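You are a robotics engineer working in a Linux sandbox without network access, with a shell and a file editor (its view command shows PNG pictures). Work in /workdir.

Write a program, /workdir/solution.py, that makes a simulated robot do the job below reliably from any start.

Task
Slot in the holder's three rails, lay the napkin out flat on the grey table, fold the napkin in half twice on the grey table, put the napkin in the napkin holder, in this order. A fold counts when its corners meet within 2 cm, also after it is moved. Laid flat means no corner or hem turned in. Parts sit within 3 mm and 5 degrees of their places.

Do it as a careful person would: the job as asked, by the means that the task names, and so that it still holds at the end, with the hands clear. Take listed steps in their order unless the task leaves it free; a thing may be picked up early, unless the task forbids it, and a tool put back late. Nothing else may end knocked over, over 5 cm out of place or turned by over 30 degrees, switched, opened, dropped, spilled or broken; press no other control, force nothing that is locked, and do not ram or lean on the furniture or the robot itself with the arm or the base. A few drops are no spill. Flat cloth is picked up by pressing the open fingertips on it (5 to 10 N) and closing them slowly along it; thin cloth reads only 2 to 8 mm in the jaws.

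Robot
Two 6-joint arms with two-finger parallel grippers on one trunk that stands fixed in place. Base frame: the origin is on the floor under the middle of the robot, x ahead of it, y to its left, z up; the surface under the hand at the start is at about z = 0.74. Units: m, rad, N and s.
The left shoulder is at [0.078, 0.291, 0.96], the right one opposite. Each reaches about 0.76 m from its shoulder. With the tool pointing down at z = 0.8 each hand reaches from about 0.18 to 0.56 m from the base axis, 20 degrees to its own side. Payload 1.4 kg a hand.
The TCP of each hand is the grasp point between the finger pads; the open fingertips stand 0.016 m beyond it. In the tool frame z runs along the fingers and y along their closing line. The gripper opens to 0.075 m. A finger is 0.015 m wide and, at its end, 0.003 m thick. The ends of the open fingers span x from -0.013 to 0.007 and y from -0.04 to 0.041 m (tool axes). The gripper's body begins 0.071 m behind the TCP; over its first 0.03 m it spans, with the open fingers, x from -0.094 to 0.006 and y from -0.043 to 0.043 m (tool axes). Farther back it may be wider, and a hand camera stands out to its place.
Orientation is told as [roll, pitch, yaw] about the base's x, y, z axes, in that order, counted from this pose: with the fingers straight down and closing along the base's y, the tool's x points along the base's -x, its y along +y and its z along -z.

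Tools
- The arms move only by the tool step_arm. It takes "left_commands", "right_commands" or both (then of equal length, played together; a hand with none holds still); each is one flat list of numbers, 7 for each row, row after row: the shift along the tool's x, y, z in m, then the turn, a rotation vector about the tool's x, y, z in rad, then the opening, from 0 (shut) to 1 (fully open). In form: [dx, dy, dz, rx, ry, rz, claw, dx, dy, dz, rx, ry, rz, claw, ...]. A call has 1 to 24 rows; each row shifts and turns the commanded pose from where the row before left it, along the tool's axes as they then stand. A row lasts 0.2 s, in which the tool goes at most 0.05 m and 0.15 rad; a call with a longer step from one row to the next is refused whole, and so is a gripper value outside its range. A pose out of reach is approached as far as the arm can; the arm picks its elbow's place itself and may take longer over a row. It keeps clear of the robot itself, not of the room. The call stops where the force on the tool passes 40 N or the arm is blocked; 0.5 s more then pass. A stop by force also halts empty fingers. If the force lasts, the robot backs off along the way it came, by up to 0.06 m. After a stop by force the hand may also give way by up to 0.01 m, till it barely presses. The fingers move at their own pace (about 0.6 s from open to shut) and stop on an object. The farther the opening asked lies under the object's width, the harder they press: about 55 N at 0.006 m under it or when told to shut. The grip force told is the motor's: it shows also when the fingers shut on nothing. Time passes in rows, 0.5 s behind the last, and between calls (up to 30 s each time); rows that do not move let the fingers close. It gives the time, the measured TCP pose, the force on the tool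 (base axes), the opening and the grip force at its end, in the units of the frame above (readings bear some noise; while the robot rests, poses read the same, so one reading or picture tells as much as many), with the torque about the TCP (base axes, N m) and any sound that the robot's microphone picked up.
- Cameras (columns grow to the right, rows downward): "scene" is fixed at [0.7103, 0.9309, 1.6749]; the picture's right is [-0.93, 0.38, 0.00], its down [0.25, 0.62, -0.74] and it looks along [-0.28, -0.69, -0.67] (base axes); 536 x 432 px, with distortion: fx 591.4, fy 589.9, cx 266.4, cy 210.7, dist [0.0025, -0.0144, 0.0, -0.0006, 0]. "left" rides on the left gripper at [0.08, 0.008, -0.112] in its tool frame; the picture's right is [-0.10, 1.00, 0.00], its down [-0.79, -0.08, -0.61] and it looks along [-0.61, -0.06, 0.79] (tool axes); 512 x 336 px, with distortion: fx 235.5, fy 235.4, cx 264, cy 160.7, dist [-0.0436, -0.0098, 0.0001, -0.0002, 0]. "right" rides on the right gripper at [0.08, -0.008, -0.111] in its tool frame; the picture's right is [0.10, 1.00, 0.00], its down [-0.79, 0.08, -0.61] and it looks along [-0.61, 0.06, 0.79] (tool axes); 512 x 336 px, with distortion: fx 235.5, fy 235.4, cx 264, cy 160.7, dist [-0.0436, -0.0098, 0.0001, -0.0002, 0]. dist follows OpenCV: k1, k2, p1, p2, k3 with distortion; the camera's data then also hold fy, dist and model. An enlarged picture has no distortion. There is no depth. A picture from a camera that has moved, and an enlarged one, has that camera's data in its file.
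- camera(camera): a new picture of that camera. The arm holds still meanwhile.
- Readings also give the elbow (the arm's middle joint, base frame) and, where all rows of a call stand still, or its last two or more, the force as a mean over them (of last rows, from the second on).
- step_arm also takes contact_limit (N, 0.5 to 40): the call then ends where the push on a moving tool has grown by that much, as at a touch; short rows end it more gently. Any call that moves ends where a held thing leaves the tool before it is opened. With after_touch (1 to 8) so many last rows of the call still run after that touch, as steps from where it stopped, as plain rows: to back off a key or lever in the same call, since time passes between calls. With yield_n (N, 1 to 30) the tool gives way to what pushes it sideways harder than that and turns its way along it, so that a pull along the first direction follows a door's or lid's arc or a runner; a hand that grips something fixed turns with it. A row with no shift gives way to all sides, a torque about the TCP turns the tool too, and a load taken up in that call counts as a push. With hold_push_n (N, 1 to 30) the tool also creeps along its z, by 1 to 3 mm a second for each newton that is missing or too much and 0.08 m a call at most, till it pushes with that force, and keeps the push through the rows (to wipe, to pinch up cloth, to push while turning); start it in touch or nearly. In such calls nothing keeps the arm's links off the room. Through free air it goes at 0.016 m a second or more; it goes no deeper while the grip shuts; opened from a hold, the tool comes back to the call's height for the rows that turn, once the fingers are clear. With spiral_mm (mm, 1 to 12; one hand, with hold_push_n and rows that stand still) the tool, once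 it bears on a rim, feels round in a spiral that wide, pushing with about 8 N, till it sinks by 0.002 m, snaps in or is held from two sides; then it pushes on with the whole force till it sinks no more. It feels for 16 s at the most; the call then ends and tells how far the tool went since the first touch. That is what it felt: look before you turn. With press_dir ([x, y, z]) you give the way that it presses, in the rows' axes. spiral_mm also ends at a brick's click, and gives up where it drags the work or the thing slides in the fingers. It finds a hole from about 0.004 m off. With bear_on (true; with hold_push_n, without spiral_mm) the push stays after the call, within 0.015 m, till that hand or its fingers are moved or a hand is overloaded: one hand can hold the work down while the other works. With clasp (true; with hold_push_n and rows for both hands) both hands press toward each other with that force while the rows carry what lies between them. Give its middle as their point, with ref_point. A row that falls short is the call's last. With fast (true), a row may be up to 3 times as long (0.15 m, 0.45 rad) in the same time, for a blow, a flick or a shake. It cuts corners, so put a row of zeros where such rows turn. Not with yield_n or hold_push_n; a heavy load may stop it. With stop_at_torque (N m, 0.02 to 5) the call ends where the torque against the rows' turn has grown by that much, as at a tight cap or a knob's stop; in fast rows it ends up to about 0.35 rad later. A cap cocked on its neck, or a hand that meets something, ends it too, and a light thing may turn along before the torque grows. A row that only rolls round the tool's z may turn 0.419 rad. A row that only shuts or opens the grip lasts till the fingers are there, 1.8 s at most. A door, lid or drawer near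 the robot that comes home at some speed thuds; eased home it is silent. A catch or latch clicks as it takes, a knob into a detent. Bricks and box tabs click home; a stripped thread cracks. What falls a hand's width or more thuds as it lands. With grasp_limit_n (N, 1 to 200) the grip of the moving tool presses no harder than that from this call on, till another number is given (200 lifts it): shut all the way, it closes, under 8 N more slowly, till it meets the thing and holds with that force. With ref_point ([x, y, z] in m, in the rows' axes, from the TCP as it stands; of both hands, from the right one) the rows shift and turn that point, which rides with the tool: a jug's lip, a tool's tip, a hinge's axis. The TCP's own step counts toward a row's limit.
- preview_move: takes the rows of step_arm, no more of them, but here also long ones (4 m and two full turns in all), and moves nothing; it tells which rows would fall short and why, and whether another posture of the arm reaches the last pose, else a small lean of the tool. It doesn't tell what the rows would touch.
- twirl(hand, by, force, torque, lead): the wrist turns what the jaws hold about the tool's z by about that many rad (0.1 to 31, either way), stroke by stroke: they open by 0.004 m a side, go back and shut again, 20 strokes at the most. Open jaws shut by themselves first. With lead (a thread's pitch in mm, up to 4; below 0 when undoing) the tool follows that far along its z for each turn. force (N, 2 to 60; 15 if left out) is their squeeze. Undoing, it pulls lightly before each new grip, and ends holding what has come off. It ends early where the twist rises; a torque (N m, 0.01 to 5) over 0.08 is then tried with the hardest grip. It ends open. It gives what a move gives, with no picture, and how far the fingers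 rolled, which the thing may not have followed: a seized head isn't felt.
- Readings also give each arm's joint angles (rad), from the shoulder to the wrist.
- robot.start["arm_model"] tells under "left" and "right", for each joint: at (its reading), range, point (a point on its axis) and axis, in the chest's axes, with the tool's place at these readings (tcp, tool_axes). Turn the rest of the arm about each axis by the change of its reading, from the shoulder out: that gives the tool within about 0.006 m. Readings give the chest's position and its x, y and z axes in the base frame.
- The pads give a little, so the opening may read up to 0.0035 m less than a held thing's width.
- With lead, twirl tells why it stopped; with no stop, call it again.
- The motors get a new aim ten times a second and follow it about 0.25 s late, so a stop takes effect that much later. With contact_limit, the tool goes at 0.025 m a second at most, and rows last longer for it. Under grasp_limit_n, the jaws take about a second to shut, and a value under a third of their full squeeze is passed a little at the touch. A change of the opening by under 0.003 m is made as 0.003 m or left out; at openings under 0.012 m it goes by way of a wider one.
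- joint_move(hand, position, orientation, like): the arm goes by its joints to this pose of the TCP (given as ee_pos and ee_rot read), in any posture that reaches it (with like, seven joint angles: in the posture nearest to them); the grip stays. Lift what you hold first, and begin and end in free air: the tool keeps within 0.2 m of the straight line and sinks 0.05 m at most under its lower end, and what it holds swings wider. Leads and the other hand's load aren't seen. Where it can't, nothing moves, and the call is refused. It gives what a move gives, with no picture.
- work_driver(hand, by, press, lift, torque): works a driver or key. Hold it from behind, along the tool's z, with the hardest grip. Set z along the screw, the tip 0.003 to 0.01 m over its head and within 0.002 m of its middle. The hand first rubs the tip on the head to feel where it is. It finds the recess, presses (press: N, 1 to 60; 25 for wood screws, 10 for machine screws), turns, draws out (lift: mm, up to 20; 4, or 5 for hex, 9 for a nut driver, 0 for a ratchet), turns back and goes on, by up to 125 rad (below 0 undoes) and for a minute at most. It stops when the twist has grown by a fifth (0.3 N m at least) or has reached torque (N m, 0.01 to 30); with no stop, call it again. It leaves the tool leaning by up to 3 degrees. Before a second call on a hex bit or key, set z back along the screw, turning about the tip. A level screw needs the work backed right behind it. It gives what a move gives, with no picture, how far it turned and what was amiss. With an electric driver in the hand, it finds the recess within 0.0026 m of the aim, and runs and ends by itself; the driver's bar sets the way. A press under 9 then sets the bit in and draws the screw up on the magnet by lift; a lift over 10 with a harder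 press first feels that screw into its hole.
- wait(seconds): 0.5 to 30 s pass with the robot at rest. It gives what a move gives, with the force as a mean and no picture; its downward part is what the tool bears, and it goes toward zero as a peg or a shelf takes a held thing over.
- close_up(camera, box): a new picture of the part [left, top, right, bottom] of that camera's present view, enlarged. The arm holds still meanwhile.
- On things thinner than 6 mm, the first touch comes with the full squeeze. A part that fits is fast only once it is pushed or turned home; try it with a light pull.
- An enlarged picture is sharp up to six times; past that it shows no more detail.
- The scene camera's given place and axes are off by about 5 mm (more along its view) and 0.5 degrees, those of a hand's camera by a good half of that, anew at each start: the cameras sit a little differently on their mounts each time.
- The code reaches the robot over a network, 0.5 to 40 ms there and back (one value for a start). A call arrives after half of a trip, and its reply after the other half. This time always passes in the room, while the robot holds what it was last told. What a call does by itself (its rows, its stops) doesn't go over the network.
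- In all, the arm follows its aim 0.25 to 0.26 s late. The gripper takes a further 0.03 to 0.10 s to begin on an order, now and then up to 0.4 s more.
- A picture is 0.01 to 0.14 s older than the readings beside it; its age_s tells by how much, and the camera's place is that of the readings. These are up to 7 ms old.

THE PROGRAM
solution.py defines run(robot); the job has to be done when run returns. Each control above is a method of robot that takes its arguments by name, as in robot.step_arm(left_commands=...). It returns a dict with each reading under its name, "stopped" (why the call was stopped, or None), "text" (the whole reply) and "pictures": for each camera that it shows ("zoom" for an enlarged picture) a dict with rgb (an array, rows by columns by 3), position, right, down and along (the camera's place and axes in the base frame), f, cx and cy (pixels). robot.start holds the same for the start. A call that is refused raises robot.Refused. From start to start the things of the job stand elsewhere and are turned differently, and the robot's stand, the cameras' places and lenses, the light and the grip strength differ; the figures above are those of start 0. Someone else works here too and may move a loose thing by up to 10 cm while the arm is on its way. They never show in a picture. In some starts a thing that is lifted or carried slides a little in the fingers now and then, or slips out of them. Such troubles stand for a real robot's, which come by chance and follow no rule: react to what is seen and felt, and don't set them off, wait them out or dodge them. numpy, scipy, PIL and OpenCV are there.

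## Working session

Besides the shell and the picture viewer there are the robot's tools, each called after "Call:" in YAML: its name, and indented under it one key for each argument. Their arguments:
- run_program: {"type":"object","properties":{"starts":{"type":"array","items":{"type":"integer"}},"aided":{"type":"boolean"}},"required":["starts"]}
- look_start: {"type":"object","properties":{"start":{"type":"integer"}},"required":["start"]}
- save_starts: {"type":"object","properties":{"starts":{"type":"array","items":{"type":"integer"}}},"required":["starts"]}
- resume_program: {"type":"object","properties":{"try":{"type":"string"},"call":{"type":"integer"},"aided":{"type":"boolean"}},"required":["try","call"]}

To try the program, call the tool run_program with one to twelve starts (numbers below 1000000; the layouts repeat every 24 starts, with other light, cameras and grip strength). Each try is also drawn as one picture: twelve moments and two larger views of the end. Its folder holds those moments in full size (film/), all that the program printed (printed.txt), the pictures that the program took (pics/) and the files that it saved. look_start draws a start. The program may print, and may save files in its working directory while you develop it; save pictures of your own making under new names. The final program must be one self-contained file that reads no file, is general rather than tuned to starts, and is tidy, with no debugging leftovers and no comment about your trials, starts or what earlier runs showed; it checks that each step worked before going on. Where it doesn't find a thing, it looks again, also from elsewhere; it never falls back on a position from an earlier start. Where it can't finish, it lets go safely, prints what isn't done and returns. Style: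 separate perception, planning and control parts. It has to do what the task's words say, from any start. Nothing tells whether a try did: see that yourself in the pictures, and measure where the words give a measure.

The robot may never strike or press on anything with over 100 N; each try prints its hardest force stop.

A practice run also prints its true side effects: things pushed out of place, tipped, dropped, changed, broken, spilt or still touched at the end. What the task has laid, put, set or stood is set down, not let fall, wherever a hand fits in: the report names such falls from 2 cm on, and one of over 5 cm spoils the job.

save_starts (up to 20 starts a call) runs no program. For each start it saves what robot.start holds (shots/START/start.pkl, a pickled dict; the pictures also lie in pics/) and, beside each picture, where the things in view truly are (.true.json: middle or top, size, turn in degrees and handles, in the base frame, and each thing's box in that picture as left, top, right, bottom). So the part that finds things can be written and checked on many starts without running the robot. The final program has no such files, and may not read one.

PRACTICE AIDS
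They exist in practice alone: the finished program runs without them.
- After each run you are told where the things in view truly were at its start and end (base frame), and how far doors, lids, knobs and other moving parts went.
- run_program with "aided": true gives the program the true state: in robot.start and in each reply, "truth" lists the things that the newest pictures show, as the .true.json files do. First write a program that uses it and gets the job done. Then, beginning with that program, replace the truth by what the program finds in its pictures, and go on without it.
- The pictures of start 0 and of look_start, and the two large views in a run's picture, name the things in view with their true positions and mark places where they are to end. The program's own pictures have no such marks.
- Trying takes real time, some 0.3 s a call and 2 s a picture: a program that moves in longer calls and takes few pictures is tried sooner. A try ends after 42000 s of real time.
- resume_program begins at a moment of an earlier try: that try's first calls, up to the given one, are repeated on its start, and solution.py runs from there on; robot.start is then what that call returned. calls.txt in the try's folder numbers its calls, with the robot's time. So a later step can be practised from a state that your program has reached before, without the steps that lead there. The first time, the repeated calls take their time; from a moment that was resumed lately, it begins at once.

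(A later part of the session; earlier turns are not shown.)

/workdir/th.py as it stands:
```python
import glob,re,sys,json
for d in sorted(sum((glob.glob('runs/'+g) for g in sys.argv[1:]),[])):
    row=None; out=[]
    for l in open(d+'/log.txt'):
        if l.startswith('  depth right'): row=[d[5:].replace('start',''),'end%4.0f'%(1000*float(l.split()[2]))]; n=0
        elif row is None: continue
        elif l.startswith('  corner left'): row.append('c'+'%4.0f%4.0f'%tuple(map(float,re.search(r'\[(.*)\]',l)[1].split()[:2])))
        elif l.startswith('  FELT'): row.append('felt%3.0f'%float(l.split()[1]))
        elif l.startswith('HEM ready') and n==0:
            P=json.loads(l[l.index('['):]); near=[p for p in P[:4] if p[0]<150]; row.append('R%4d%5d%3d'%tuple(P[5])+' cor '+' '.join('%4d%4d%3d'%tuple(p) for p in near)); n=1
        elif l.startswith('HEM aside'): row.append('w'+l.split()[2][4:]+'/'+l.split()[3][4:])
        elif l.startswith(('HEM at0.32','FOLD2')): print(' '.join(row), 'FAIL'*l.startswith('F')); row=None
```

Call:
run_program:
  starts: [265,266,276,271,274,280,281,283,285,287,295,298]
  aided: true

```text
start 265: the program ran to its end; ended at 980 s after 627 calls; force stops 0; side effects: none; picture: runs/127_start265/film.png
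truly, at the start (base frame, m): rhinestone rail middle [0.287, 0.23, 0.752], turned -85.0 degrees; rhinestone rail middle [0.336, 0.361, 0.752], turned -96.0 degrees; rhinestone rail middle [0.384, 0.341, 0.752], turned -88.0 degrees; napkin middle [0.424, -0.054, 0.756], its own corners [[0.466, -0.03, 0.741], [0.476, -0.049, 0.758], [0.451, -0.188, 0.741], [0.314, -0.009, 0.741]], 33% lying open; grey table top [0.595, 0.03, 0.74], turned -90.0 degrees; napkin holder top [0.54, 0.305, 0.748], turned -90.0 degrees; napkin holder middle [0.54, 0.305, 0.766], turned -90.0 degrees; little drawer middle [0.344, 0.555, 0.755], turned -90.0 degrees; little drawer middle [0.499, 0.515, 0.755], turned -90.0 degrees; little drawer middle [0.344, 0.68, 0.755], turned -90.0 degrees
truly, at the end (base frame, m): rhinestone rail middle [0.539, 0.191, 0.76], turned 0.0 degrees; rhinestone rail middle [0.538, 0.42, 0.76], turned -180.0 degrees; rhinestone rail middle [0.654, 0.306, 0.76], turned 90.0 degrees; napkin middle [0.419, -0.135, 0.742], its own corners [[0.581, 0.026, 0.75], [0.582, -0.294, 0.745], [0.252, -0.299, 0.741], [0.257, 0.023, 0.753]], 96% lying open; grey table top [0.595, 0.03, 0.74], turned -90.0 degrees; napkin holder top [0.539, 0.305, 0.748], turned -90.0 degrees; little drawer middle [0.344, 0.555, 0.755], turned -90.0 degrees; red tape gun middle [0.449, -0.476, 0.769], turned 10.0 degrees; little drawer middle [0.499, 0.515, 0.755], turned -90.0 degrees; brown carton left bottom flap middle [0.358, -0.665, 0.748], turned to 0.0 degrees (shut 90.0, open 0.0); napkin holder middle [0.539, 0.305, 0.766], turned -90.0 degrees; brown carton front bottom flap middle [0.354, -0.69, 0.742], turned to 0.0 degrees (shut 90.0, open 0.0); brown carton left wall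 middle [0.445, -0.665, 0.748], turned to 2.0 degrees (shut 90.0, open 0.0); brown carton middle [0.445, -0.69, 0.742], turned -90.0 degrees; brown carton left top flap middle [0.533, -0.665, 0.748], turned to 0.0 degrees (shut 90.0, open 0.0); brown carton front top flap middle [0.537, -0.69, 0.742], turned to 0.0 degrees (shut 90.0, open 0.0)
truly, parts that move: brown carton left bottom flap turns from 90 (shut) to 0 (open) degrees: 0 at the start, 0 to 0 on the way, 0 at the end; brown carton front bottom flap turns from 90 (shut) to 0 (open) degrees: 0 at the start, 0 to 0 on the way, 0 at the end; brown carton left wall turns from 90 (shut) to 0 (open) degrees: 2 at the start, 2 to 2 on the way, 2 at the end; brown carton left top flap turns from 90 (shut) to 0 (open) degrees: 0 at the start, 0 to 0 on the way, 0 at the end; brown carton front top flap turns from 90 (shut) to 0 (open) degrees: 0 at the start, 0 to 0 on the way, 0 at the end

start 266: the program ran to its end; ended at 965 s after 635 calls; force stops 0; side effects: none; picture: runs/127_start266/film.png
truly, at the start (base frame, m): rhinestone rail middle [0.294, 0.263, 0.752], turned -86.0 degrees; rhinestone rail middle [0.34, 0.225, 0.752], turned -86.0 degrees; rhinestone rail middle [0.379, 0.228, 0.752], turned -91.0 degrees; napkin middle [0.462, -0.142, 0.756], its own corners [[0.494, -0.1, 0.741], [0.538, -0.132, 0.757], [0.489, -0.286, 0.741], [0.357, -0.078, 0.741]], 32% lying open; grey table top [0.595, -0.07, 0.74], turned -90.0 degrees; napkin holder top [0.54, 0.205, 0.748], turned -90.0 degrees; napkin holder middle [0.54, 0.205, 0.766], turned -90.0 degrees; little drawer middle [0.344, 0.455, 0.755], turned -90.0 degrees; little drawer middle [0.499, 0.415,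 0.755], turned -90.0 degrees; little drawer middle [0.344, 0.58, 0.755], turned -90.0 degrees
truly, at the end (base frame, m): rhinestone rail middle [0.539, 0.091, 0.76], turned 0.0 degrees; rhinestone rail middle [0.539, 0.321, 0.76], turned 0.0 degrees; rhinestone rail middle [0.655, 0.206, 0.76], turned -90.0 degrees; napkin middle [0.528, 0.2, 0.751], its own corners [[0.45, 0.121, 0.75], [0.445, 0.122, 0.75], [0.444, 0.125, 0.751], [0.448, 0.123, 0.749]], 25% lying open; grey table top [0.595, -0.07, 0.74], turned -90.0 degrees; napkin holder top [0.54, 0.205, 0.748], turned -90.0 degrees; little drawer middle [0.344, 0.455, 0.755], turned -90.0 degrees; little drawer middle [0.344, 0.58, 0.755], turned -90.0 degrees; little drawer middle [0.499, 0.415, 0.755], turned -90.0 degrees; red tape gun middle [0.449, -0.576, 0.769], turned 10.0 degrees; chest top middle [0.505, 0.558, 0.755], turned -90.0 degrees; napkin holder middle [0.54, 0.205, 0.766], turned -90.0 degrees; brown carton left bottom flap middle [0.358, -0.765, 0.748], turned to 0.0 degrees (shut 90.0, open 0.0); chest base middle [0.495, 0.73, 0.812], turned -90.0 degrees; brown carton left wall middle [0.445, -0.765, 0.748], turned to 2.0 degrees (shut 90.0, open 0.0); brown carton front bottom flap middle [0.354, -0.79, 0.742], turned to 0.0 degrees (shut 90.0, open 0.0)
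truly, parts that move: brown carton left wall turns from 90 (shut) to 0 (open) degrees: 2 at the start, 2 to 2 on the way, 2 at the end; brown carton left bottom flap turns from 90 (shut) to 0 (open) degrees: 0 at the start, 0 to 0 on the way, 0 at the end; brown carton front bottom flap turns from 90 (shut) to 0 (open) degrees: 0 at the start, 0 to 0 on the way, 0 at the end
Done: the rails are slotted in and the folded napkin lies in the holder.

start 276: the program ran to its end; ended at 877 s after 583 calls; force stops 0; side effects: none; picture: runs/127_start276/film.png
truly, at the start (base frame, m): rhinestone rail middle [0.296, 0.217, 0.752], turned -94.0 degrees; rhinestone rail middle [0.351, 0.216, 0.752], turned -90.0 degrees; rhinestone rail middle [0.256, 0.222, 0.752], turned 88.0 degrees; napkin middle [0.469, -0.188, 0.756], its own corners [[0.496, -0.141, 0.741], [0.572, -0.163, 0.755], [0.533, -0.271, 0.741], [0.351, -0.172, 0.741]], 31% lying open; grey table top [0.595, -0.02, 0.74], turned -90.0 degrees; napkin holder top [0.54, 0.255, 0.748], turned -90.0 degrees; napkin holder middle [0.54, 0.255, 0.766], turned -90.0 degrees; little drawer middle [0.499, 0.465, 0.755], turned -90.0 degrees; little drawer middle [0.344, 0.505, 0.755], turned -90.0 degrees
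truly, at the end (base frame, m): rhinestone rail middle [0.538, 0.37, 0.76], turned 0.0 degrees; rhinestone rail middle [0.655, 0.257, 0.76], turned -90.0 degrees; rhinestone rail middle [0.539, 0.14, 0.76], turned 180.0 degrees; napkin middle [0.544, 0.249, 0.751], its own corners [[0.459, 0.182, 0.749], [0.456, 0.182, 0.753], [0.458, 0.176, 0.753], [0.469, 0.171, 0.754]], 26% lying open; grey table top [0.595, -0.02, 0.74], turned -90.0 degrees; napkin holder top [0.539, 0.255, 0.748], turned -90.0 degrees; little drawer middle [0.344, 0.505, 0.755], turned -90.0 degrees; red tape gun middle [0.449, -0.526, 0.769], turned 10.0 degrees; little drawer middle [0.344, 0.63, 0.755], turned -90.0 degrees; little drawer middle [0.499, 0.465, 0.755], turned -90.0 degrees; chest top middle [0.505, 0.608, 0.755], turned -90.0 degrees; brown carton left bottom flap middle [0.358, -0.715, 0.748], turned to 0.0 degrees (shut 90.0, open 0.0); napkin holder middle [0.539, 0.255, 0.766], turned -90.0 degrees; brown carton front bottom flap middle [0.354, -0.74, 0.742], turned to 0.0 degrees (shut 90.0, open 0.0); brown carton left wall middle [0.445, -0.715, 0.748], turned to 2.0 degrees (shut 90.0, open 0.0); brown carton middle [0.445, -0.74, 0.742], turned -90.0 degrees
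truly, parts that move: brown carton left bottom flap turns from 90 (shut) to 0 (open) degrees: 0 at the start, 0 to 0 on the way, 0 at the end; brown carton front bottom flap turns from 90 (shut) to 0 (open) degrees: 0 at the start, 0 to 0 on the way, 0 at the end; brown carton left wall turns from 90 (shut) to 0 (open) degrees: 2 at the start, 2 to 2 on the way, 2 at the end; brown carton left top flap turns from 90 (shut) to 0 (open) degrees: 0 at the start, 0 to 0 on the way, 0 at the end
Done: the rails are slotted in and the folded napkin lies in the holder.

start 271: the program ran to its end; ended at 1147 s after 714 calls; force stops 0; side effects: napkin is still touched; picture: runs/127_start271/film.png
truly, at the start (base frame, m): rhinestone rail middle [0.203, 0.166, 0.752], turned -91.0 degrees; rhinestone rail middle [0.236, 0.188, 0.752], turned -92.0 degrees; rhinestone rail middle [0.274, 0.16, 0.752], turned -93.0 degrees; napkin middle [0.356, -0.144, 0.757], its own corners [[0.411, -0.12, 0.741], [0.461, -0.184, 0.754], [0.333, -0.252, 0.746], [0.279, -0.039, 0.741]], 34% lying open; grey table top [0.495, -0.07, 0.74], turned -90.0 degrees; napkin holder top [0.44, 0.205, 0.748], turned -90.0 degrees; napkin holder middle [0.44, 0.205, 0.766], turned -90.0 degrees; little drawer middle [0.399, 0.415, 0.755], turned -90.0 degrees; little drawer middle [0.244, 0.455, 0.755], turned -90.0 degrees; chest top middle [0.405, 0.558, 0.755], turned -90.0 degrees
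truly, at the end (base frame, m): rhinestone rail middle [0.439, 0.091, 0.76], turned 0.0 degrees; rhinestone rail middle [0.438, 0.321, 0.76], turned 0.0 degrees; rhinestone rail middle [0.554, 0.205, 0.76], turned -90.0 degrees; napkin middle [0.26, -0.177, 0.748], its own corners [[0.173, -0.294, 0.743], [0.331, -0.201, 0.741], [0.214, 0.016, 0.759], [0.42, -0.175, 0.741]], 35% lying open; grey table top [0.495, -0.07, 0.74], turned -90.0 degrees; napkin holder top [0.439, 0.206, 0.748], turned -90.0 degrees; napkin holder middle [0.439, 0.206, 0.766], turned -90.0 degrees; red tape gun middle [0.349, -0.576, 0.769], turned 10.0 degrees; little drawer middle [0.244, 0.455, 0.755], turned -90.0 degrees; little drawer middle [0.399, 0.415, 0.755], turned -90.0 degrees
truly, parts that move: brown carton left top flap turns from 90 (shut) to 0 (open) degrees: 0 at the start, 0 to 0 on the way, 0 at the end; brown carton left bottom flap turns from 90 (shut) to 0 (open) degrees: 0 at the start, 0 to 0 on the way, 0 at the end; brown carton left wall turns from 90 (shut) to 0 (open) degrees: 2 at the start, 2 to 2 on the way, 2 at the end

start 274: the program ran to its end; ended at 950 s after 630 calls; force stops 0; side effects: none; picture: runs/127_start274/film.png
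truly, at the start (base frame, m): rhinestone rail middle [0.191, 0.121, 0.752], turned -86.0 degrees; rhinestone rail middle [0.231, 0.157, 0.752], turned -89.0 degrees; rhinestone rail middle [0.271, 0.047, 0.752], turned -91.0 degrees; napkin middle [0.432, -0.236, 0.757], its own corners [[0.458, -0.188, 0.741], [0.526, -0.21, 0.751], [0.45, -0.307, 0.751], [0.31, -0.251, 0.741]], 33% lying open; grey table top [0.495, -0.12, 0.74], turned -90.0 degrees; napkin holder top [0.44, 0.155, 0.748], turned -90.0 degrees; napkin holder middle [0.44, 0.155, 0.766], turned -90.0 degrees; little drawer middle [0.399, 0.365, 0.755], turned -90.0 degrees; little drawer middle [0.244, 0.405, 0.755], turned -90.0 degrees; chest top middle [0.405, 0.508, 0.755], turned -90.0 degrees
truly, at the end (base frame, m): rhinestone rail middle [0.44, 0.041, 0.76], turned 0.0 degrees; rhinestone rail middle [0.437, 0.271, 0.76], turned 0.0 degrees; rhinestone rail middle [0.554, 0.156, 0.76], turned -90.0 degrees; napkin middle [0.416, 0.161, 0.753], its own corners [[0.346, 0.071, 0.753], [0.335, 0.092, 0.749], [0.337, 0.084, 0.749], [0.383, 0.136, 0.751]], 25% lying open; grey table top [0.495, -0.12, 0.74], turned -90.0 degrees; napkin holder top [0.439, 0.156, 0.748], turned -90.0 degrees; little drawer middle [0.244, 0.405, 0.755], turned -90.0 degrees; little drawer middle [0.399, 0.365, 0.755], turned -90.0 degrees; little drawer middle [0.244, 0.53, 0.755], turned -90.0 degrees; chest top middle [0.405, 0.508, 0.755], turned -90.0 degrees; red tape gun middle [0.349, -0.626, 0.769], turned 10.0 degrees; chest base middle [0.395, 0.68, 0.812], turned -90.0 degrees; napkin holder middle [0.439, 0.156, 0.766], turned -90.0 degrees; chest leaflet middle [0.644, 0.53, 0.873], turned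 -90.0 degrees; pearl cap middle [0.255, 0.78, 0.753], turned -90.0 degrees; pearl cap middle [0.205, 0.78, 0.753], turned -90.0 degrees
truly, parts that move: brown carton left bottom flap turns from 90 (shut) to 0 (open) degrees: 0 at the start, 0 to 0 on the way, 0 at the end; brown carton left wall turns from 90 (shut) to 0 (open) degrees: 2 at the start, 2 to 2 on the way, 2 at the end; brown carton left top flap turns from 90 (shut) to 0 (open) degrees: 0 at the start, 0 to 0 on the way, 0 at the end
Done: the rails are slotted in and the folded napkin lies in the holder.

start 280: the program ran to its end; ended at 1016 s after 653 calls; force stops 0; side effects: napkin is still touched; picture: runs/127_start280/film.png
truly, at the start (base frame, m): rhinestone rail middle [0.233, 0.21, 0.752], turned -84.0 degrees; rhinestone rail middle [0.288, 0.223, 0.752], turned -90.0 degrees; rhinestone rail middle [0.325, 0.177, 0.752], turned -93.0 degrees; napkin middle [0.432, -0.159, 0.753], its own corners [[0.449, -0.101, 0.741], [0.521, -0.107, 0.751], [0.525, -0.273, 0.741], [0.31, -0.131, 0.741]], 36% lying open; grey table top [0.545, -0.07, 0.74], turned -90.0 degrees; napkin holder top [0.49, 0.205, 0.748], turned -90.0 degrees; napkin holder middle [0.49, 0.205, 0.766], turned -90.0 degrees; little drawer middle [0.294, 0.455, 0.755], turned -90.0 degrees; little drawer middle [0.449, 0.415, 0.755], turned -90.0 degrees
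truly, at the end (base frame, m): rhinestone rail middle [0.489, 0.091, 0.76], turned 0.0 degrees; rhinestone rail middle [0.489, 0.321, 0.76], turned 0.0 degrees; rhinestone rail middle [0.605, 0.206, 0.76], turned -90.0 degrees; napkin middle [0.454, -0.139, 0.743], its own corners [[0.322, 0.037, 0.746], [0.613, 0.012, 0.741], [0.586, -0.32, 0.741], [0.305, -0.286, 0.753]], 89% lying open; grey table top [0.545, -0.07, 0.74], turned -90.0 degrees; napkin holder top [0.49, 0.205, 0.748], turned -90.0 degrees; napkin holder middle [0.49, 0.205, 0.766], turned -90.0 degrees; red tape gun middle [0.399, -0.576, 0.769], turned 10.0 degrees; little drawer middle [0.449, 0.415, 0.755], turned -90.0 degrees
truly, parts that move: brown carton left bottom flap turns from 90 (shut) to 0 (open) degrees: 0 at the start, 0 to 0 on the way, 0 at the end; brown carton left wall turns from 90 (shut) to 0 (open) degrees: 2 at the start, 2 to 2 on the way, 2 at the end; brown carton front bottom flap turns from 90 (shut) to 0 (open) degrees: 0 at the start, 0 to 0 on the way, 0 at the end; brown carton left top flap turns from 90 (shut) to 0 (open) degrees: 0 at the start, 0 to 0 on the way, 0 at the end

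start 281: the program ran to its end; ended at 643 s after 418 calls; force stops 0; side effects: none; picture: runs/127_start281/film.png
truly, at the start (base frame, m): rhinestone rail middle [0.241, 0.255, 0.752], turned -90.0 degrees; rhinestone rail middle [0.327, 0.306, 0.752], turned -88.0 degrees; rhinestone rail middle [0.209, 0.189, 0.752], turned -92.0 degrees; napkin middle [0.368, -0.181, 0.756], its own corners [[0.387, -0.126, 0.741], [0.464, -0.155, 0.742], [0.461, -0.286, 0.741], [0.244, -0.162, 0.741]], 35% lying open; grey table top [0.545, -0.02, 0.74], turned -90.0 degrees; napkin holder top [0.49, 0.255, 0.748], turned -90.0 degrees; napkin holder middle [0.49, 0.255, 0.766], turned -90.0 degrees; little drawer middle [0.449, 0.465, 0.755], turned -90.0 degrees; little drawer middle [0.294, 0.505, 0.755], turned -90.0 degrees
truly, at the end (base frame, m): rhinestone rail middle [0.488, 0.371, 0.76], turned 0.0 degrees; rhinestone rail middle [0.605, 0.257, 0.76], turned 90.0 degrees; rhinestone rail middle [0.489, 0.141, 0.76], turned 0.0 degrees; napkin middle [0.478, 0.248, 0.751], its own corners [[0.397, 0.166, 0.752], [0.397, 0.172, 0.75], [0.396, 0.172, 0.749], [0.396, 0.182, 0.763]], 25% lying open; grey table top [0.545, -0.02, 0.74], turned -90.0 degrees; napkin holder top [0.49, 0.256, 0.748], turned -90.0 degrees; little drawer middle [0.294, 0.505, 0.755], turned -90.0 degrees; red tape gun middle [0.399, -0.526, 0.769], turned 10.0 degrees; little drawer middle [0.449, 0.465, 0.755], turned -90.0 degrees; little drawer middle [0.294, 0.63, 0.755], turned -90.0 degrees; chest top middle [0.455, 0.608, 0.755], turned -90.0 degrees; napkin holder middle [0.49, 0.256, 0.766], turned -90.0 degrees; brown carton left bottom flap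 middle [0.308, -0.715, 0.748], turned to 0.0 degrees (shut 90.0, open 0.0); brown carton left wall middle [0.395, -0.715, 0.748], turned to 2.0 degrees (shut 90.0, open 0.0); brown carton front bottom flap middle [0.304, -0.74, 0.742], turned to 0.0 degrees (shut 90.0, open 0.0); brown carton middle [0.395, -0.74, 0.742], turned -90.0 degrees
truly, parts that move: brown carton left wall turns from 90 (shut) to 0 (open) degrees: 2 at the start, 2 to 2 on the way, 2 at the end; brown carton left top flap turns from 90 (shut) to 0 (open) degrees: 0 at the start, 0 to 0 on the way, 0 at the end; brown carton left bottom flap turns from 90 (shut) to 0 (open) degrees: 0 at the start, 0 to 0 on the way, 0 at the end; brown carton front bottom flap turns from 90 (shut) to 0 (open) degrees: 0 at the start, 0 to 0 on the way, 0 at the end
Done: the rails are slotted in and the folded napkin lies in the holder.

start 283: the program ran to its end; ended at 840 s after 523 calls; force stops 0; side effects: none; picture: runs/127_start283/film.png
truly, at the start (base frame, m): rhinestone rail middle [0.218, 0.221, 0.752], turned -90.0 degrees; rhinestone rail middle [0.263, 0.183, 0.752], turned -82.0 degrees; rhinestone rail middle [0.334, 0.199, 0.752], turned -92.0 degrees; napkin middle [0.451, -0.138, 0.757], its own corners [[0.485, -0.12, 0.741], [0.543, -0.17, 0.75], [0.474, -0.262, 0.741], [0.365, -0.045, 0.741]], 33% lying open; grey table top [0.545, -0.07, 0.74], turned -90.0 degrees; napkin holder top [0.49, 0.205, 0.748], turned -90.0 degrees; napkin holder middle [0.49, 0.205, 0.766], turned -90.0 degrees; little drawer middle [0.294, 0.455, 0.755], turned -90.0 degrees; little drawer middle [0.449, 0.415, 0.755], turned -90.0 degrees
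truly, at the end (base frame, m): rhinestone rail middle [0.481, 0.097, 0.76], turned -2.0 degrees; rhinestone rail middle [0.489, 0.327, 0.76], turned -2.0 degrees; rhinestone rail middle [0.601, 0.208, 0.76], turned -92.0 degrees; napkin middle [0.473, 0.207, 0.75], its own corners [[0.387, 0.131, 0.749], [0.386, 0.136, 0.754], [0.39, 0.134, 0.749], [0.395, 0.13, 0.75]], 26% lying open; grey table top [0.545, -0.07, 0.74], turned -90.0 degrees; napkin holder top [0.486, 0.212, 0.748], turned -92.0 degrees; little drawer middle [0.294, 0.455, 0.755], turned -90.0 degrees; little drawer middle [0.294, 0.58, 0.755], turned -90.0 degrees; little drawer middle [0.449, 0.415, 0.755], turned -90.0 degrees; red tape gun middle [0.399, -0.576, 0.769], turned 10.0 degrees; chest top middle [0.455, 0.558, 0.755], turned -90.0 degrees; napkin holder middle [0.486, 0.212, 0.766], turned -92.0 degrees; chest base middle [0.445, 0.73, 0.812], turned -90.0 degrees; brown carton left bottom flap middle [0.308, -0.765, 0.748], turned to 0.0 degrees (shut 90.0, open 0.0); brown carton left wall middle [0.395, -0.765, 0.748], turned to 2.0 degrees (shut 90.0, open 0.0); brown carton front bottom flap middle [0.304, -0.79, 0.742], turned to 0.0 degrees (shut 90.0, open 0.0)
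truly, parts that move: brown carton left wall turns from 90 (shut) to 0 (open) degrees: 2 at the start, 2 to 2 on the way, 2 at the end; brown carton left top flap turns from 90 (shut) to 0 (open) degrees: 0 at the start, 0 to 0 on the way, 0 at the end; brown carton left bottom flap turns from 90 (shut) to 0 (open) degrees: 0 at the start, 0 to 0 on the way, 0 at the end; brown carton front bottom flap turns from 90 (shut) to 0 (open) degrees: 0 at the start, 0 to 0 on the way, 0 at the end
Done: the rails are slotted in and the folded napkin lies in the holder.

start 285: the program ran to its end; ended at 1088 s after 738 calls; force stops 0; side effects: napkin is still touched; picture: runs/127_start285/film.png
truly, at the start (base frame, m): rhinestone rail middle [0.302, 0.084, 0.752], turned 91.0 degrees; rhinestone rail middle [0.333, 0.155, 0.752], turned -90.0 degrees; rhinestone rail middle [0.378, 0.103, 0.752], turned 93.0 degrees; napkin middle [0.406, -0.194, 0.757], its own corners [[0.448, -0.162, 0.741], [0.479, -0.184, 0.766], [0.408, -0.353, 0.741], [0.323, -0.108, 0.741]], 34% lying open; grey table top [0.595, -0.12, 0.74], turned -90.0 degrees; napkin holder top [0.54, 0.155, 0.748], turned -90.0 degrees; little drawer middle [0.344, 0.405, 0.755], turned -90.0 degrees; little drawer middle [0.344, 0.53, 0.755], turned -90.0 degrees; chest top middle [0.505, 0.508, 0.755], turned -90.0 degrees; little drawer middle [0.499, 0.365, 0.755], turned -90.0 degrees; chest base middle [0.495, 0.68, 0.812], turned -90.0 degrees; pearl cap middle [0.305, 0.78, 0.753], turned -90.0 degrees; pearl cap middle [0.355, 0.78, 0.753], turned -90.0 degrees; grooved post middle [0.425, 0.805, 0.807], turned -90.0 degrees; napkin holder middle [0.54, 0.155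, 0.766], turned -90.0 degrees; pearl cap middle [0.305, 0.83, 0.753], turned -90.0 degrees
truly, at the end (base frame, m): rhinestone rail middle [0.655, 0.156, 0.76], turned 90.0 degrees; rhinestone rail middle [0.54, 0.04, 0.76], turned 0.0 degrees; rhinestone rail middle [0.539, 0.271, 0.76], turned -180.0 degrees; napkin middle [0.508, -0.202, 0.744], its own corners [[0.417, -0.269, 0.748], [0.429, -0.277, 0.741], [0.42, -0.268, 0.741], [0.425, -0.272, 0.749]], 25% lying open; grey table top [0.595, -0.12, 0.74], turned -90.0 degrees; napkin holder top [0.54, 0.155, 0.748], turned -90.0 degrees; little drawer middle [0.344, 0.405, 0.755], turned -90.0 degrees; little drawer middle [0.344, 0.53, 0.755], turned -90.0 degrees; little drawer middle [0.499, 0.365, 0.755], turned -90.0 degrees; chest top middle [0.505, 0.508, 0.755], turned -90.0 degrees; napkin holder middle [0.54, 0.155, 0.766], turned -90.0 degrees; chest base middle [0.495, 0.68, 0.812], turned -90.0 degrees; pearl cap middle [0.305, 0.78, 0.753], turned -90.0 degrees; pearl cap middle [0.355, 0.78, 0.753], turned -90.0 degrees; grooved post middle [0.425, 0.805, 0.807], turned -90.0 degrees; red tape gun middle [0.449, -0.626, 0.769], turned 10.0 degrees

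start 287: the program ran to its end; ended at 1024 s after 677 calls; force stops 0; side effects: napkin is still touched; picture: runs/127_start287/film.png
truly, at the start (base frame, m): rhinestone rail middle [0.249, 0.177, 0.752], turned 86.0 degrees; rhinestone rail middle [0.288, 0.175, 0.752], turned -91.0 degrees; rhinestone rail middle [0.325, 0.145, 0.752], turned -92.0 degrees; napkin middle [0.444, -0.238, 0.757], its own corners [[0.471, -0.167, 0.746], [0.529, -0.221, 0.77], [0.49, -0.312, 0.741], [0.33, -0.221, 0.741]], 31% lying open; grey table top [0.545, -0.12, 0.74], turned -90.0 degrees; napkin holder top [0.49, 0.155, 0.748], turned -90.0 degrees; napkin holder middle [0.49, 0.155, 0.766], turned -90.0 degrees; little drawer middle [0.294, 0.405, 0.755], turned -90.0 degrees; little drawer middle [0.449, 0.365, 0.755], turned -90.0 degrees; little drawer middle [0.294, 0.53, 0.755], turned -90.0 degrees; chest top middle [0.455, 0.508, 0.755], turned -90.0 degrees
truly, at the end (base frame, m): rhinestone rail middle [0.489, 0.042, 0.76], turned -179.0 degrees; rhinestone rail middle [0.486, 0.272, 0.76], turned 1.0 degrees; rhinestone rail middle [0.604, 0.159, 0.76], turned -89.0 degrees; napkin middle [0.246, -0.166, 0.707], its own corners [[0.375, -0.004, 0.744], [0.377, -0.327, 0.749], [0.19, -0.325, 0.595], [0.189, -0.016, 0.594]], 59% lying open; grey table top [0.545, -0.12, 0.74], turned -90.0 degrees; napkin holder top [0.488, 0.157, 0.748], turned -89.0 degrees; napkin holder middle [0.488, 0.157, 0.766], turned -89.0 degrees; red tape gun middle [0.399, -0.626, 0.769], turned 10.0 degrees
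truly, parts that move: brown carton left bottom flap turns from 90 (shut) to 0 (open) degrees: 0 at the start, 0 to 0 on the way, 0 at the end; brown carton left wall turns from 90 (shut) to 0 (open) degrees: 2 at the start, 2 to 2 on the way, 2 at the end; brown carton left top flap turns from 90 (shut) to 0 (open) degrees: 0 at the start, 0 to 0 on the way, 0 at the end

start 295: the program ran to its end; ended at 995 s after 646 calls; force stops 0; side effects: none; picture: runs/127_start295/film.png
truly, at the start (base frame, m): rhinestone rail middle [0.203, 0.166, 0.752], turned -91.0 degrees; rhinestone rail middle [0.236, 0.188, 0.752], turned -92.0 degrees; rhinestone rail middle [0.274, 0.16, 0.752], turned -93.0 degrees; napkin middle [0.356, -0.144, 0.757], its own corners [[0.411, -0.12, 0.741], [0.461, -0.184, 0.754], [0.333, -0.252, 0.746], [0.279, -0.039, 0.741]], 34% lying open; grey table top [0.495, -0.07, 0.74], turned -90.0 degrees; napkin holder top [0.44, 0.205, 0.748], turned -90.0 degrees; napkin holder middle [0.44, 0.205, 0.766], turned -90.0 degrees; little drawer middle [0.399, 0.415, 0.755], turned -90.0 degrees; little drawer middle [0.244, 0.455, 0.755], turned -90.0 degrees; red tape gun middle [0.349, -0.576, 0.769], turned 10.0 degrees
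truly, at the end (base frame, m): rhinestone rail middle [0.439, 0.091, 0.76], turned 0.0 degrees; rhinestone rail middle [0.438, 0.32, 0.76], turned 0.0 degrees; rhinestone rail middle [0.554, 0.205, 0.76], turned -90.0 degrees; napkin middle [0.31, -0.152, 0.753], its own corners [[0.264, -0.136, 0.741], [0.324, -0.343, 0.777], [0.262, -0.162, 0.767], [0.312, 0.041, 0.773]], 26% lying open; grey table top [0.495, -0.07, 0.74], turned -90.0 degrees; napkin holder top [0.44, 0.205, 0.748], turned -90.0 degrees; napkin holder middle [0.44, 0.205, 0.766], turned -90.0 degrees; red tape gun middle [0.349, -0.576, 0.769], turned 10.0 degrees; little drawer middle [0.399, 0.415, 0.755], turned -90.0 degrees
truly, parts that move: brown carton left wall turns from 90 (shut) to 0 (open) degrees: 2 at the start, 2 to 2 on the way, 2 at the end; brown carton left top flap turns from 90 (shut) to 0 (open) degrees: 0 at the start, 0 to 0 on the way, 0 at the end; brown carton left bottom flap turns from 90 (shut) to 0 (open) degrees: 0 at the start, 0 to 0 on the way, 0 at the end; brown carton front top flap turns from 90 (shut) to 0 (open) degrees: 0 at the start, 0 to 0 on the way, 0 at the end

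start 298: the program ran to its end; ended at 1050 s after 687 calls; force stops 0; side effects: napkin is still touched; picture: runs/127_start298/film.png
truly, at the start (base frame, m): rhinestone rail middle [0.191, 0.121, 0.752], turned -86.0 degrees; rhinestone rail middle [0.231, 0.157, 0.752], turned -89.0 degrees; rhinestone rail middle [0.271, 0.047, 0.752], turned -91.0 degrees; napkin middle [0.432, -0.236, 0.757], its own corners [[0.458, -0.188, 0.741], [0.526, -0.21, 0.751], [0.45, -0.307, 0.751], [0.31, -0.251, 0.741]], 33% lying open; grey table top [0.495, -0.12, 0.74], turned -90.0 degrees; napkin holder top [0.44, 0.155, 0.748], turned -90.0 degrees; napkin holder middle [0.44, 0.155, 0.766], turned -90.0 degrees; little drawer middle [0.399, 0.365, 0.755], turned -90.0 degrees; little drawer middle [0.244, 0.405, 0.755], turned -90.0 degrees
truly, at the end (base frame, m): rhinestone rail middle [0.439, 0.041, 0.76], turned 0.0 degrees; rhinestone rail middle [0.438, 0.271, 0.76], turned 0.0 degrees; rhinestone rail middle [0.554, 0.155, 0.76], turned -90.0 degrees; napkin middle [0.268, -0.187, 0.749], its own corners [[0.332, -0.346, 0.741], [0.3, -0.061, 0.742], [0.34, -0.034, 0.745], [0.257, -0.282, 0.742]], 36% lying open; grey table top [0.495, -0.12, 0.74], turned -90.0 degrees; napkin holder top [0.44, 0.155, 0.748], turned -90.0 degrees; napkin holder middle [0.44, 0.155, 0.766], turned -90.0 degrees; red tape gun middle [0.349, -0.626, 0.769], turned 10.0 degrees; little drawer middle [0.399, 0.365, 0.755], turned -90.0 degrees; little drawer middle [0.244, 0.405, 0.755], turned -90.0 degrees
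truly, parts that move: brown carton left bottom flap turns from 90 (shut) to 0 (open) degrees: 0 at the start, 0 to 0 on the way, 0 at the end; brown carton left wall turns from 90 (shut) to 0 (open) degrees: 2 at the start, 2 to 2 on the way, 2 at the end
```

```bash
cd /workdir && python st.py '127_*'; python th.py '127_*'; python f4.py '127_*'; python f6.py '127_*'
```

```text
265:  >.33 | U:- ca a01 >.59 | COMB >.79 | Tf*:d2 >.64 | COMB >.8 | T*:d2 >.68 | COMB !other >.79 | T*:d2 >.71 | COMB >.79 | T*:d2 >.7 | COMB >.79 | U:- c3 a30 TOW >.32 | U:- cd a32 >.77 | COMB watchdog [2697]
266:  >.32 | U:- c0 a0b >.74 | COMB >.98 | FLAT@802 sk2 pinchLR FOLD1 True m24 m22 >.27 | SLIDE FOLD2 True >.28 | SLIDE >.27 | >.27 | t23/23 PUT False >.27 | U:- c1 a10 >.81 | COMB >.98 | FLAT@1916 sk1 pinchLR FOLD1 True m8 >.26 | SLIDE FOLD2 True >.26 | SLIDE >.26 | >.26 | t7/6 >.25 | h5/7 st0.00 DONE [2612]
271:  >.34 | U:- c0 a0- >.82 | COMB >.95 | >.95 | COMB >.96 | Tf*:21 >.75 | COMB >.0 | FLAT@1098 sk0 pinchLR FOLD1 True m16 >.26 | SLIDE FOLD2 True >.26 | SLIDE >.26 | SLIDE >.26 | SLIDE >.27 | SLIDE >.27 | SLIDE >.27 | SLIDE >.26 | SLIDE >.27 | SLIDE PUT False >.27 | U:- U:1 c- a0 TOW >.28 | U:a U:b TAKE >.29 | U:a U:a cc watchdog [2699]
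274:  >.33 | U:a U:- c2 a21 >.58 | COMB >.78 | Tf:d0 >.74 | COMB >.99 | >.93 | SLIDE-SQUARE >.91 | COMB >.99 | sh-1 >.99 | FLAT@1362 sk4 pinchLR FOLD1 True m43 m16 >.25 | SLIDE FOLD2 True >.25 | SLIDE >.25 | >.25 | t17/74 >.25 | h15/75 st0.01 DONE [2262]
276:  >.31 | U:- U:2 ca a0b >.69 | COMB >.98 | >.91 | COMB >.94 | >.92 | COMB >.98 | FLAT@1400 sk5 pinchLR FOLD1 True m6 >.27 | SLIDE FOLD2 True >.28 | SLIDE >.27 | >.27 | t6/22 >.26 | h9/17 st0.00 DONE [2124]
280:  >.36 | U:- cb a1c >.37 | U:- c0 a0c >.29 | U:3 U:1 c- a32 >.3 | U:- U:3 c1 a21 >.57 | COMB >.83 | >.82 | COMB >.95 | sh-6 >.98 | sh-1 >.98 | >.89 | COMB >.95 | FLAT@2656 sk1 pinchLR watchdog [2700]
281:  >.35 | U:b U:2 c- a01 >.78 | COMB >.98 | FLAT@827 sk8 pinchLR FOLD1 True m17 >.26 | SLIDE FOLD2 True >.27 | SLIDE >.26 | >.26 | t17/18 >.25 | h15/19 st0.00 DONE [1530]
283:  >.33 | U:- ca a01 >.63 | COMB >.8 | Tf*:32 >.62 | COMB >.84 | >.8 | COMB >.0 | sh-5 >.99 | FLAT@1232 sk3 pinchLR FOLD1 True m5 >.27 | SLIDE FOLD2 True >.27 | SLIDE >.27 | >.27 | t5/12 >.26 | h6/12 st0.00 DONE [1915]
285:  >.34 | U:- c0 a01 >.72 | COMB >.93 | >.9 | COMB >.0 | sh-3 >.0 | FLAT@1064 sk1 pinchLR FOLD1 True m50 FOLD2 False >.28 | U:- c0 a01 >.77 | COMB >.98 | sh11 >.0 | FLAT@1965 sk8 pinchLR FOLD1 True m33 m22 m20 >.26 | SLIDE FOLD2 True >.26 | SLIDE >.26 | SLIDE watchdog [2691]
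287:  >.31 | U:- c0 a01 >.59 | Tf*:32 >.69 | COMB >.99 | sh-5 >.0 | FLAT@893 sk2 pinchLR FOLD1 True m10 >.25 | SLIDE FOLD2 True >.26 | SLIDE >.25 | >.25 | t10/10 >.27 | h26/36 stNone PUT False >.27 | TAKEOUT >.29 | U:- cnone TOW >.24 | U:a U:- cnone TOW >.29 | U:- c3 a32 >.7 | COMB watchdog [2696]
295:  >.34 | U:- c1 a1 TOW >.33 | U:- c1 a1 TOW >.33 | U:- U:d TAKE >.33 | U:- U:d TAKE >.33 | U:- c2 a2d >.74 | COMB >.97 | FLAT@1413 sk-1 pinchLR FOLD1 True !body FOLD2 False >.51 | U:- c3 a3c >.4 | U:- c3 a3- >.26 | watchdog [2700]
298:  >.33 | U:d cb a12 >.35 | U:- U:c c0 a0 TOW >.31 | U:c c3 a30 >.82 | COMB >.96 | >.94 | SLIDE-SQUARE >.92 | COMB >.98 | FLAT@1739 sk0 pinchLR FOLD1 True m37 m66 FOLD2 False >.28 | U:d c2 a2 TOW >.26 | U:a U:- c- watchdog [2700]
127_266 end  -3 c -12  -7 felt  1 R  52 -129 49 cor   -6  -8  0   -1  -8  3 w21/19 
127_266 end  -4 c  -7   1 felt  2 R  49 -135 50 cor   -4  -4  0   -2  -1  0 w21/19 
127_271 end -12 c -21 -16 felt  4 R  55 -118 47 cor   -2   1 -3   30   6 -3 w21/18 
127_274 end -10 c  -0  -5 felt  7 R  34 -130 45 cor  -15  -7 -5  -10 -21 -2 w22/2 
127_276 end  -8 c  -5  -1 felt  1 R  41 -133 49 cor  -19 -12  1  -21 -12  0 w2/2 
127_281 end  -9 c -10  -0 felt  2 R  45 -135 49 cor  -17 -10 -1   -4 -13 15 w2/19 
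127_283 end -10 c  -7   9 felt  3 R  44 -142 49 cor   -8  -4 -2   -4  -5  1 w22/14 
127_285 end -20 c -24  -2 felt  4 R  48 -132 50 cor  -17 -15 -3   -3 -17 -3 w21/21 
127_285 end -21 c -17   1 felt  4 R  40 -135 46 cor  -17  -9 -3   -7  -6  6 w21/18 
127_287 end  -7 c -20  -6 felt  5 R  58 -128 46 cor   -7 -11  0   -7 -18 -2 w21/18 
127_295 end -12 c -23 -10 felt  4 R  57 -124 47 cor   -4 -25  2    7 -18  0 w/2 w/2 FAIL
127_298 end -15 c  -6  12 felt  6 R  35 -146 44 cor  -10 -15 -1    1 -34 13 w22/18 
        N           F          L2-L1      L3-L1       L4-L1    | L3-L4 at.12 at.065 | L1 from grip; aim err; L1 land
266 (   5,   1) (  -2,  -3) (   5,   5) (   6,  21) (  -9,   4) | (  14,  21) | ( -18,  53) (   6,  18) (  31,  -3) m24
266 (  -1,  -3) (   0,  -1) (  -3,  -2) (  -7,  -7) (  -1,  -4) | (  -5,  -4) | ( -13,  52) (  -4,   4) (   6,   8) m8
271 (  32,   7) (  18, -20) (  42,   2) ( -11, -14) (  -9,  -9) | (   1,  -9) | ( -18,  68) (  -7,  -2) (   3, -33) m16
274 (  -3,  11) (   0, -11) ( -69,  30) ( -35,  56) (  -5,  59) | ( -17,  -7) | (  25,  -8) (  13,   8) (  43, -55) m43
276 (   2,   2) (  19,  13) (   5,   1) (   2,   4) (  -2, -17) | (  -1,  23) | ( -31,  39) ( -16,   3) (  -4,   0) m6
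281 (  12,  -4) (   9,  -3) (  15,   2) (   6,   3) (   4,   0) | (   4,   3) | ( -29,  46) (  -7,   4) (   6,   8) m17
283 (  -5,   1) (  -2,   1) (  -8,  -1) (  -9,  -8) (  -1,  -1) | (  -7,  -6) | ( -11,  47) (  -8,   2) (  12,   2) m5
285 ( -13,   3) ( -11,  20) ( -19,  -4) (  23,  19) ( -10,  -4) | (  32,  21) | ( -18,  41) (  18,  23) (   9,   1) m50
285 ( -11,  -3) ( -11,  12) (  -5,   6) (  -1,  19) (   5,  31) | (  -7, -10) | ( -21,  51) ( -13,   0) (   8,   6) m33
287 (   1,   7) (   0,   4) (  -4,   0) (  -2,   8) (  -7,   4) | (   5,   3) | (  -9,  51) (   5,   4) (  20,   3) m10
298 (  14, -22) (  -7,   4) (  11, -24) (   8,   9) (   2, -23) | (   5,  32) | ( -19,  36) (  15,  17) (  13,  -3) m37
266  -2.5 164/15/ -3 166/14/  0 172/14/  0 165/14/  0 169/22/ -1 | under  -0.5 tow   0.5 in  -1.5
274 -10.5 162/32/ -3 164/29/  0 164/32/  0 159/32/  0 165/40/-14 | under  -0.5 tow   7.5 in -15.5
276  -2.5 171/19/ -4 172/19/ -3 172/19/ -3 166/19/ -3 173/25/ -1 | under  -4.0 tow  -3.0 in  -2.5
281  -2.5 164/21/ -2 167/20/ -1 168/21/ -1 164/21/ -1 168/26/ -1 | under  -1.5 tow   1.5 in  -2.0
283  -1.0 167/21/ -1 168/19/ -1 167/18/  0 163/18/  0 167/20/ -1 | under  -1.0 tow  -1.0 in  -1.5
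287  -2.5 157/26/  0 159/27/  0 163/27/  0 157/27/  0 171/36/ 24 | under  -0.5 tow   9.0 in  25.5
```

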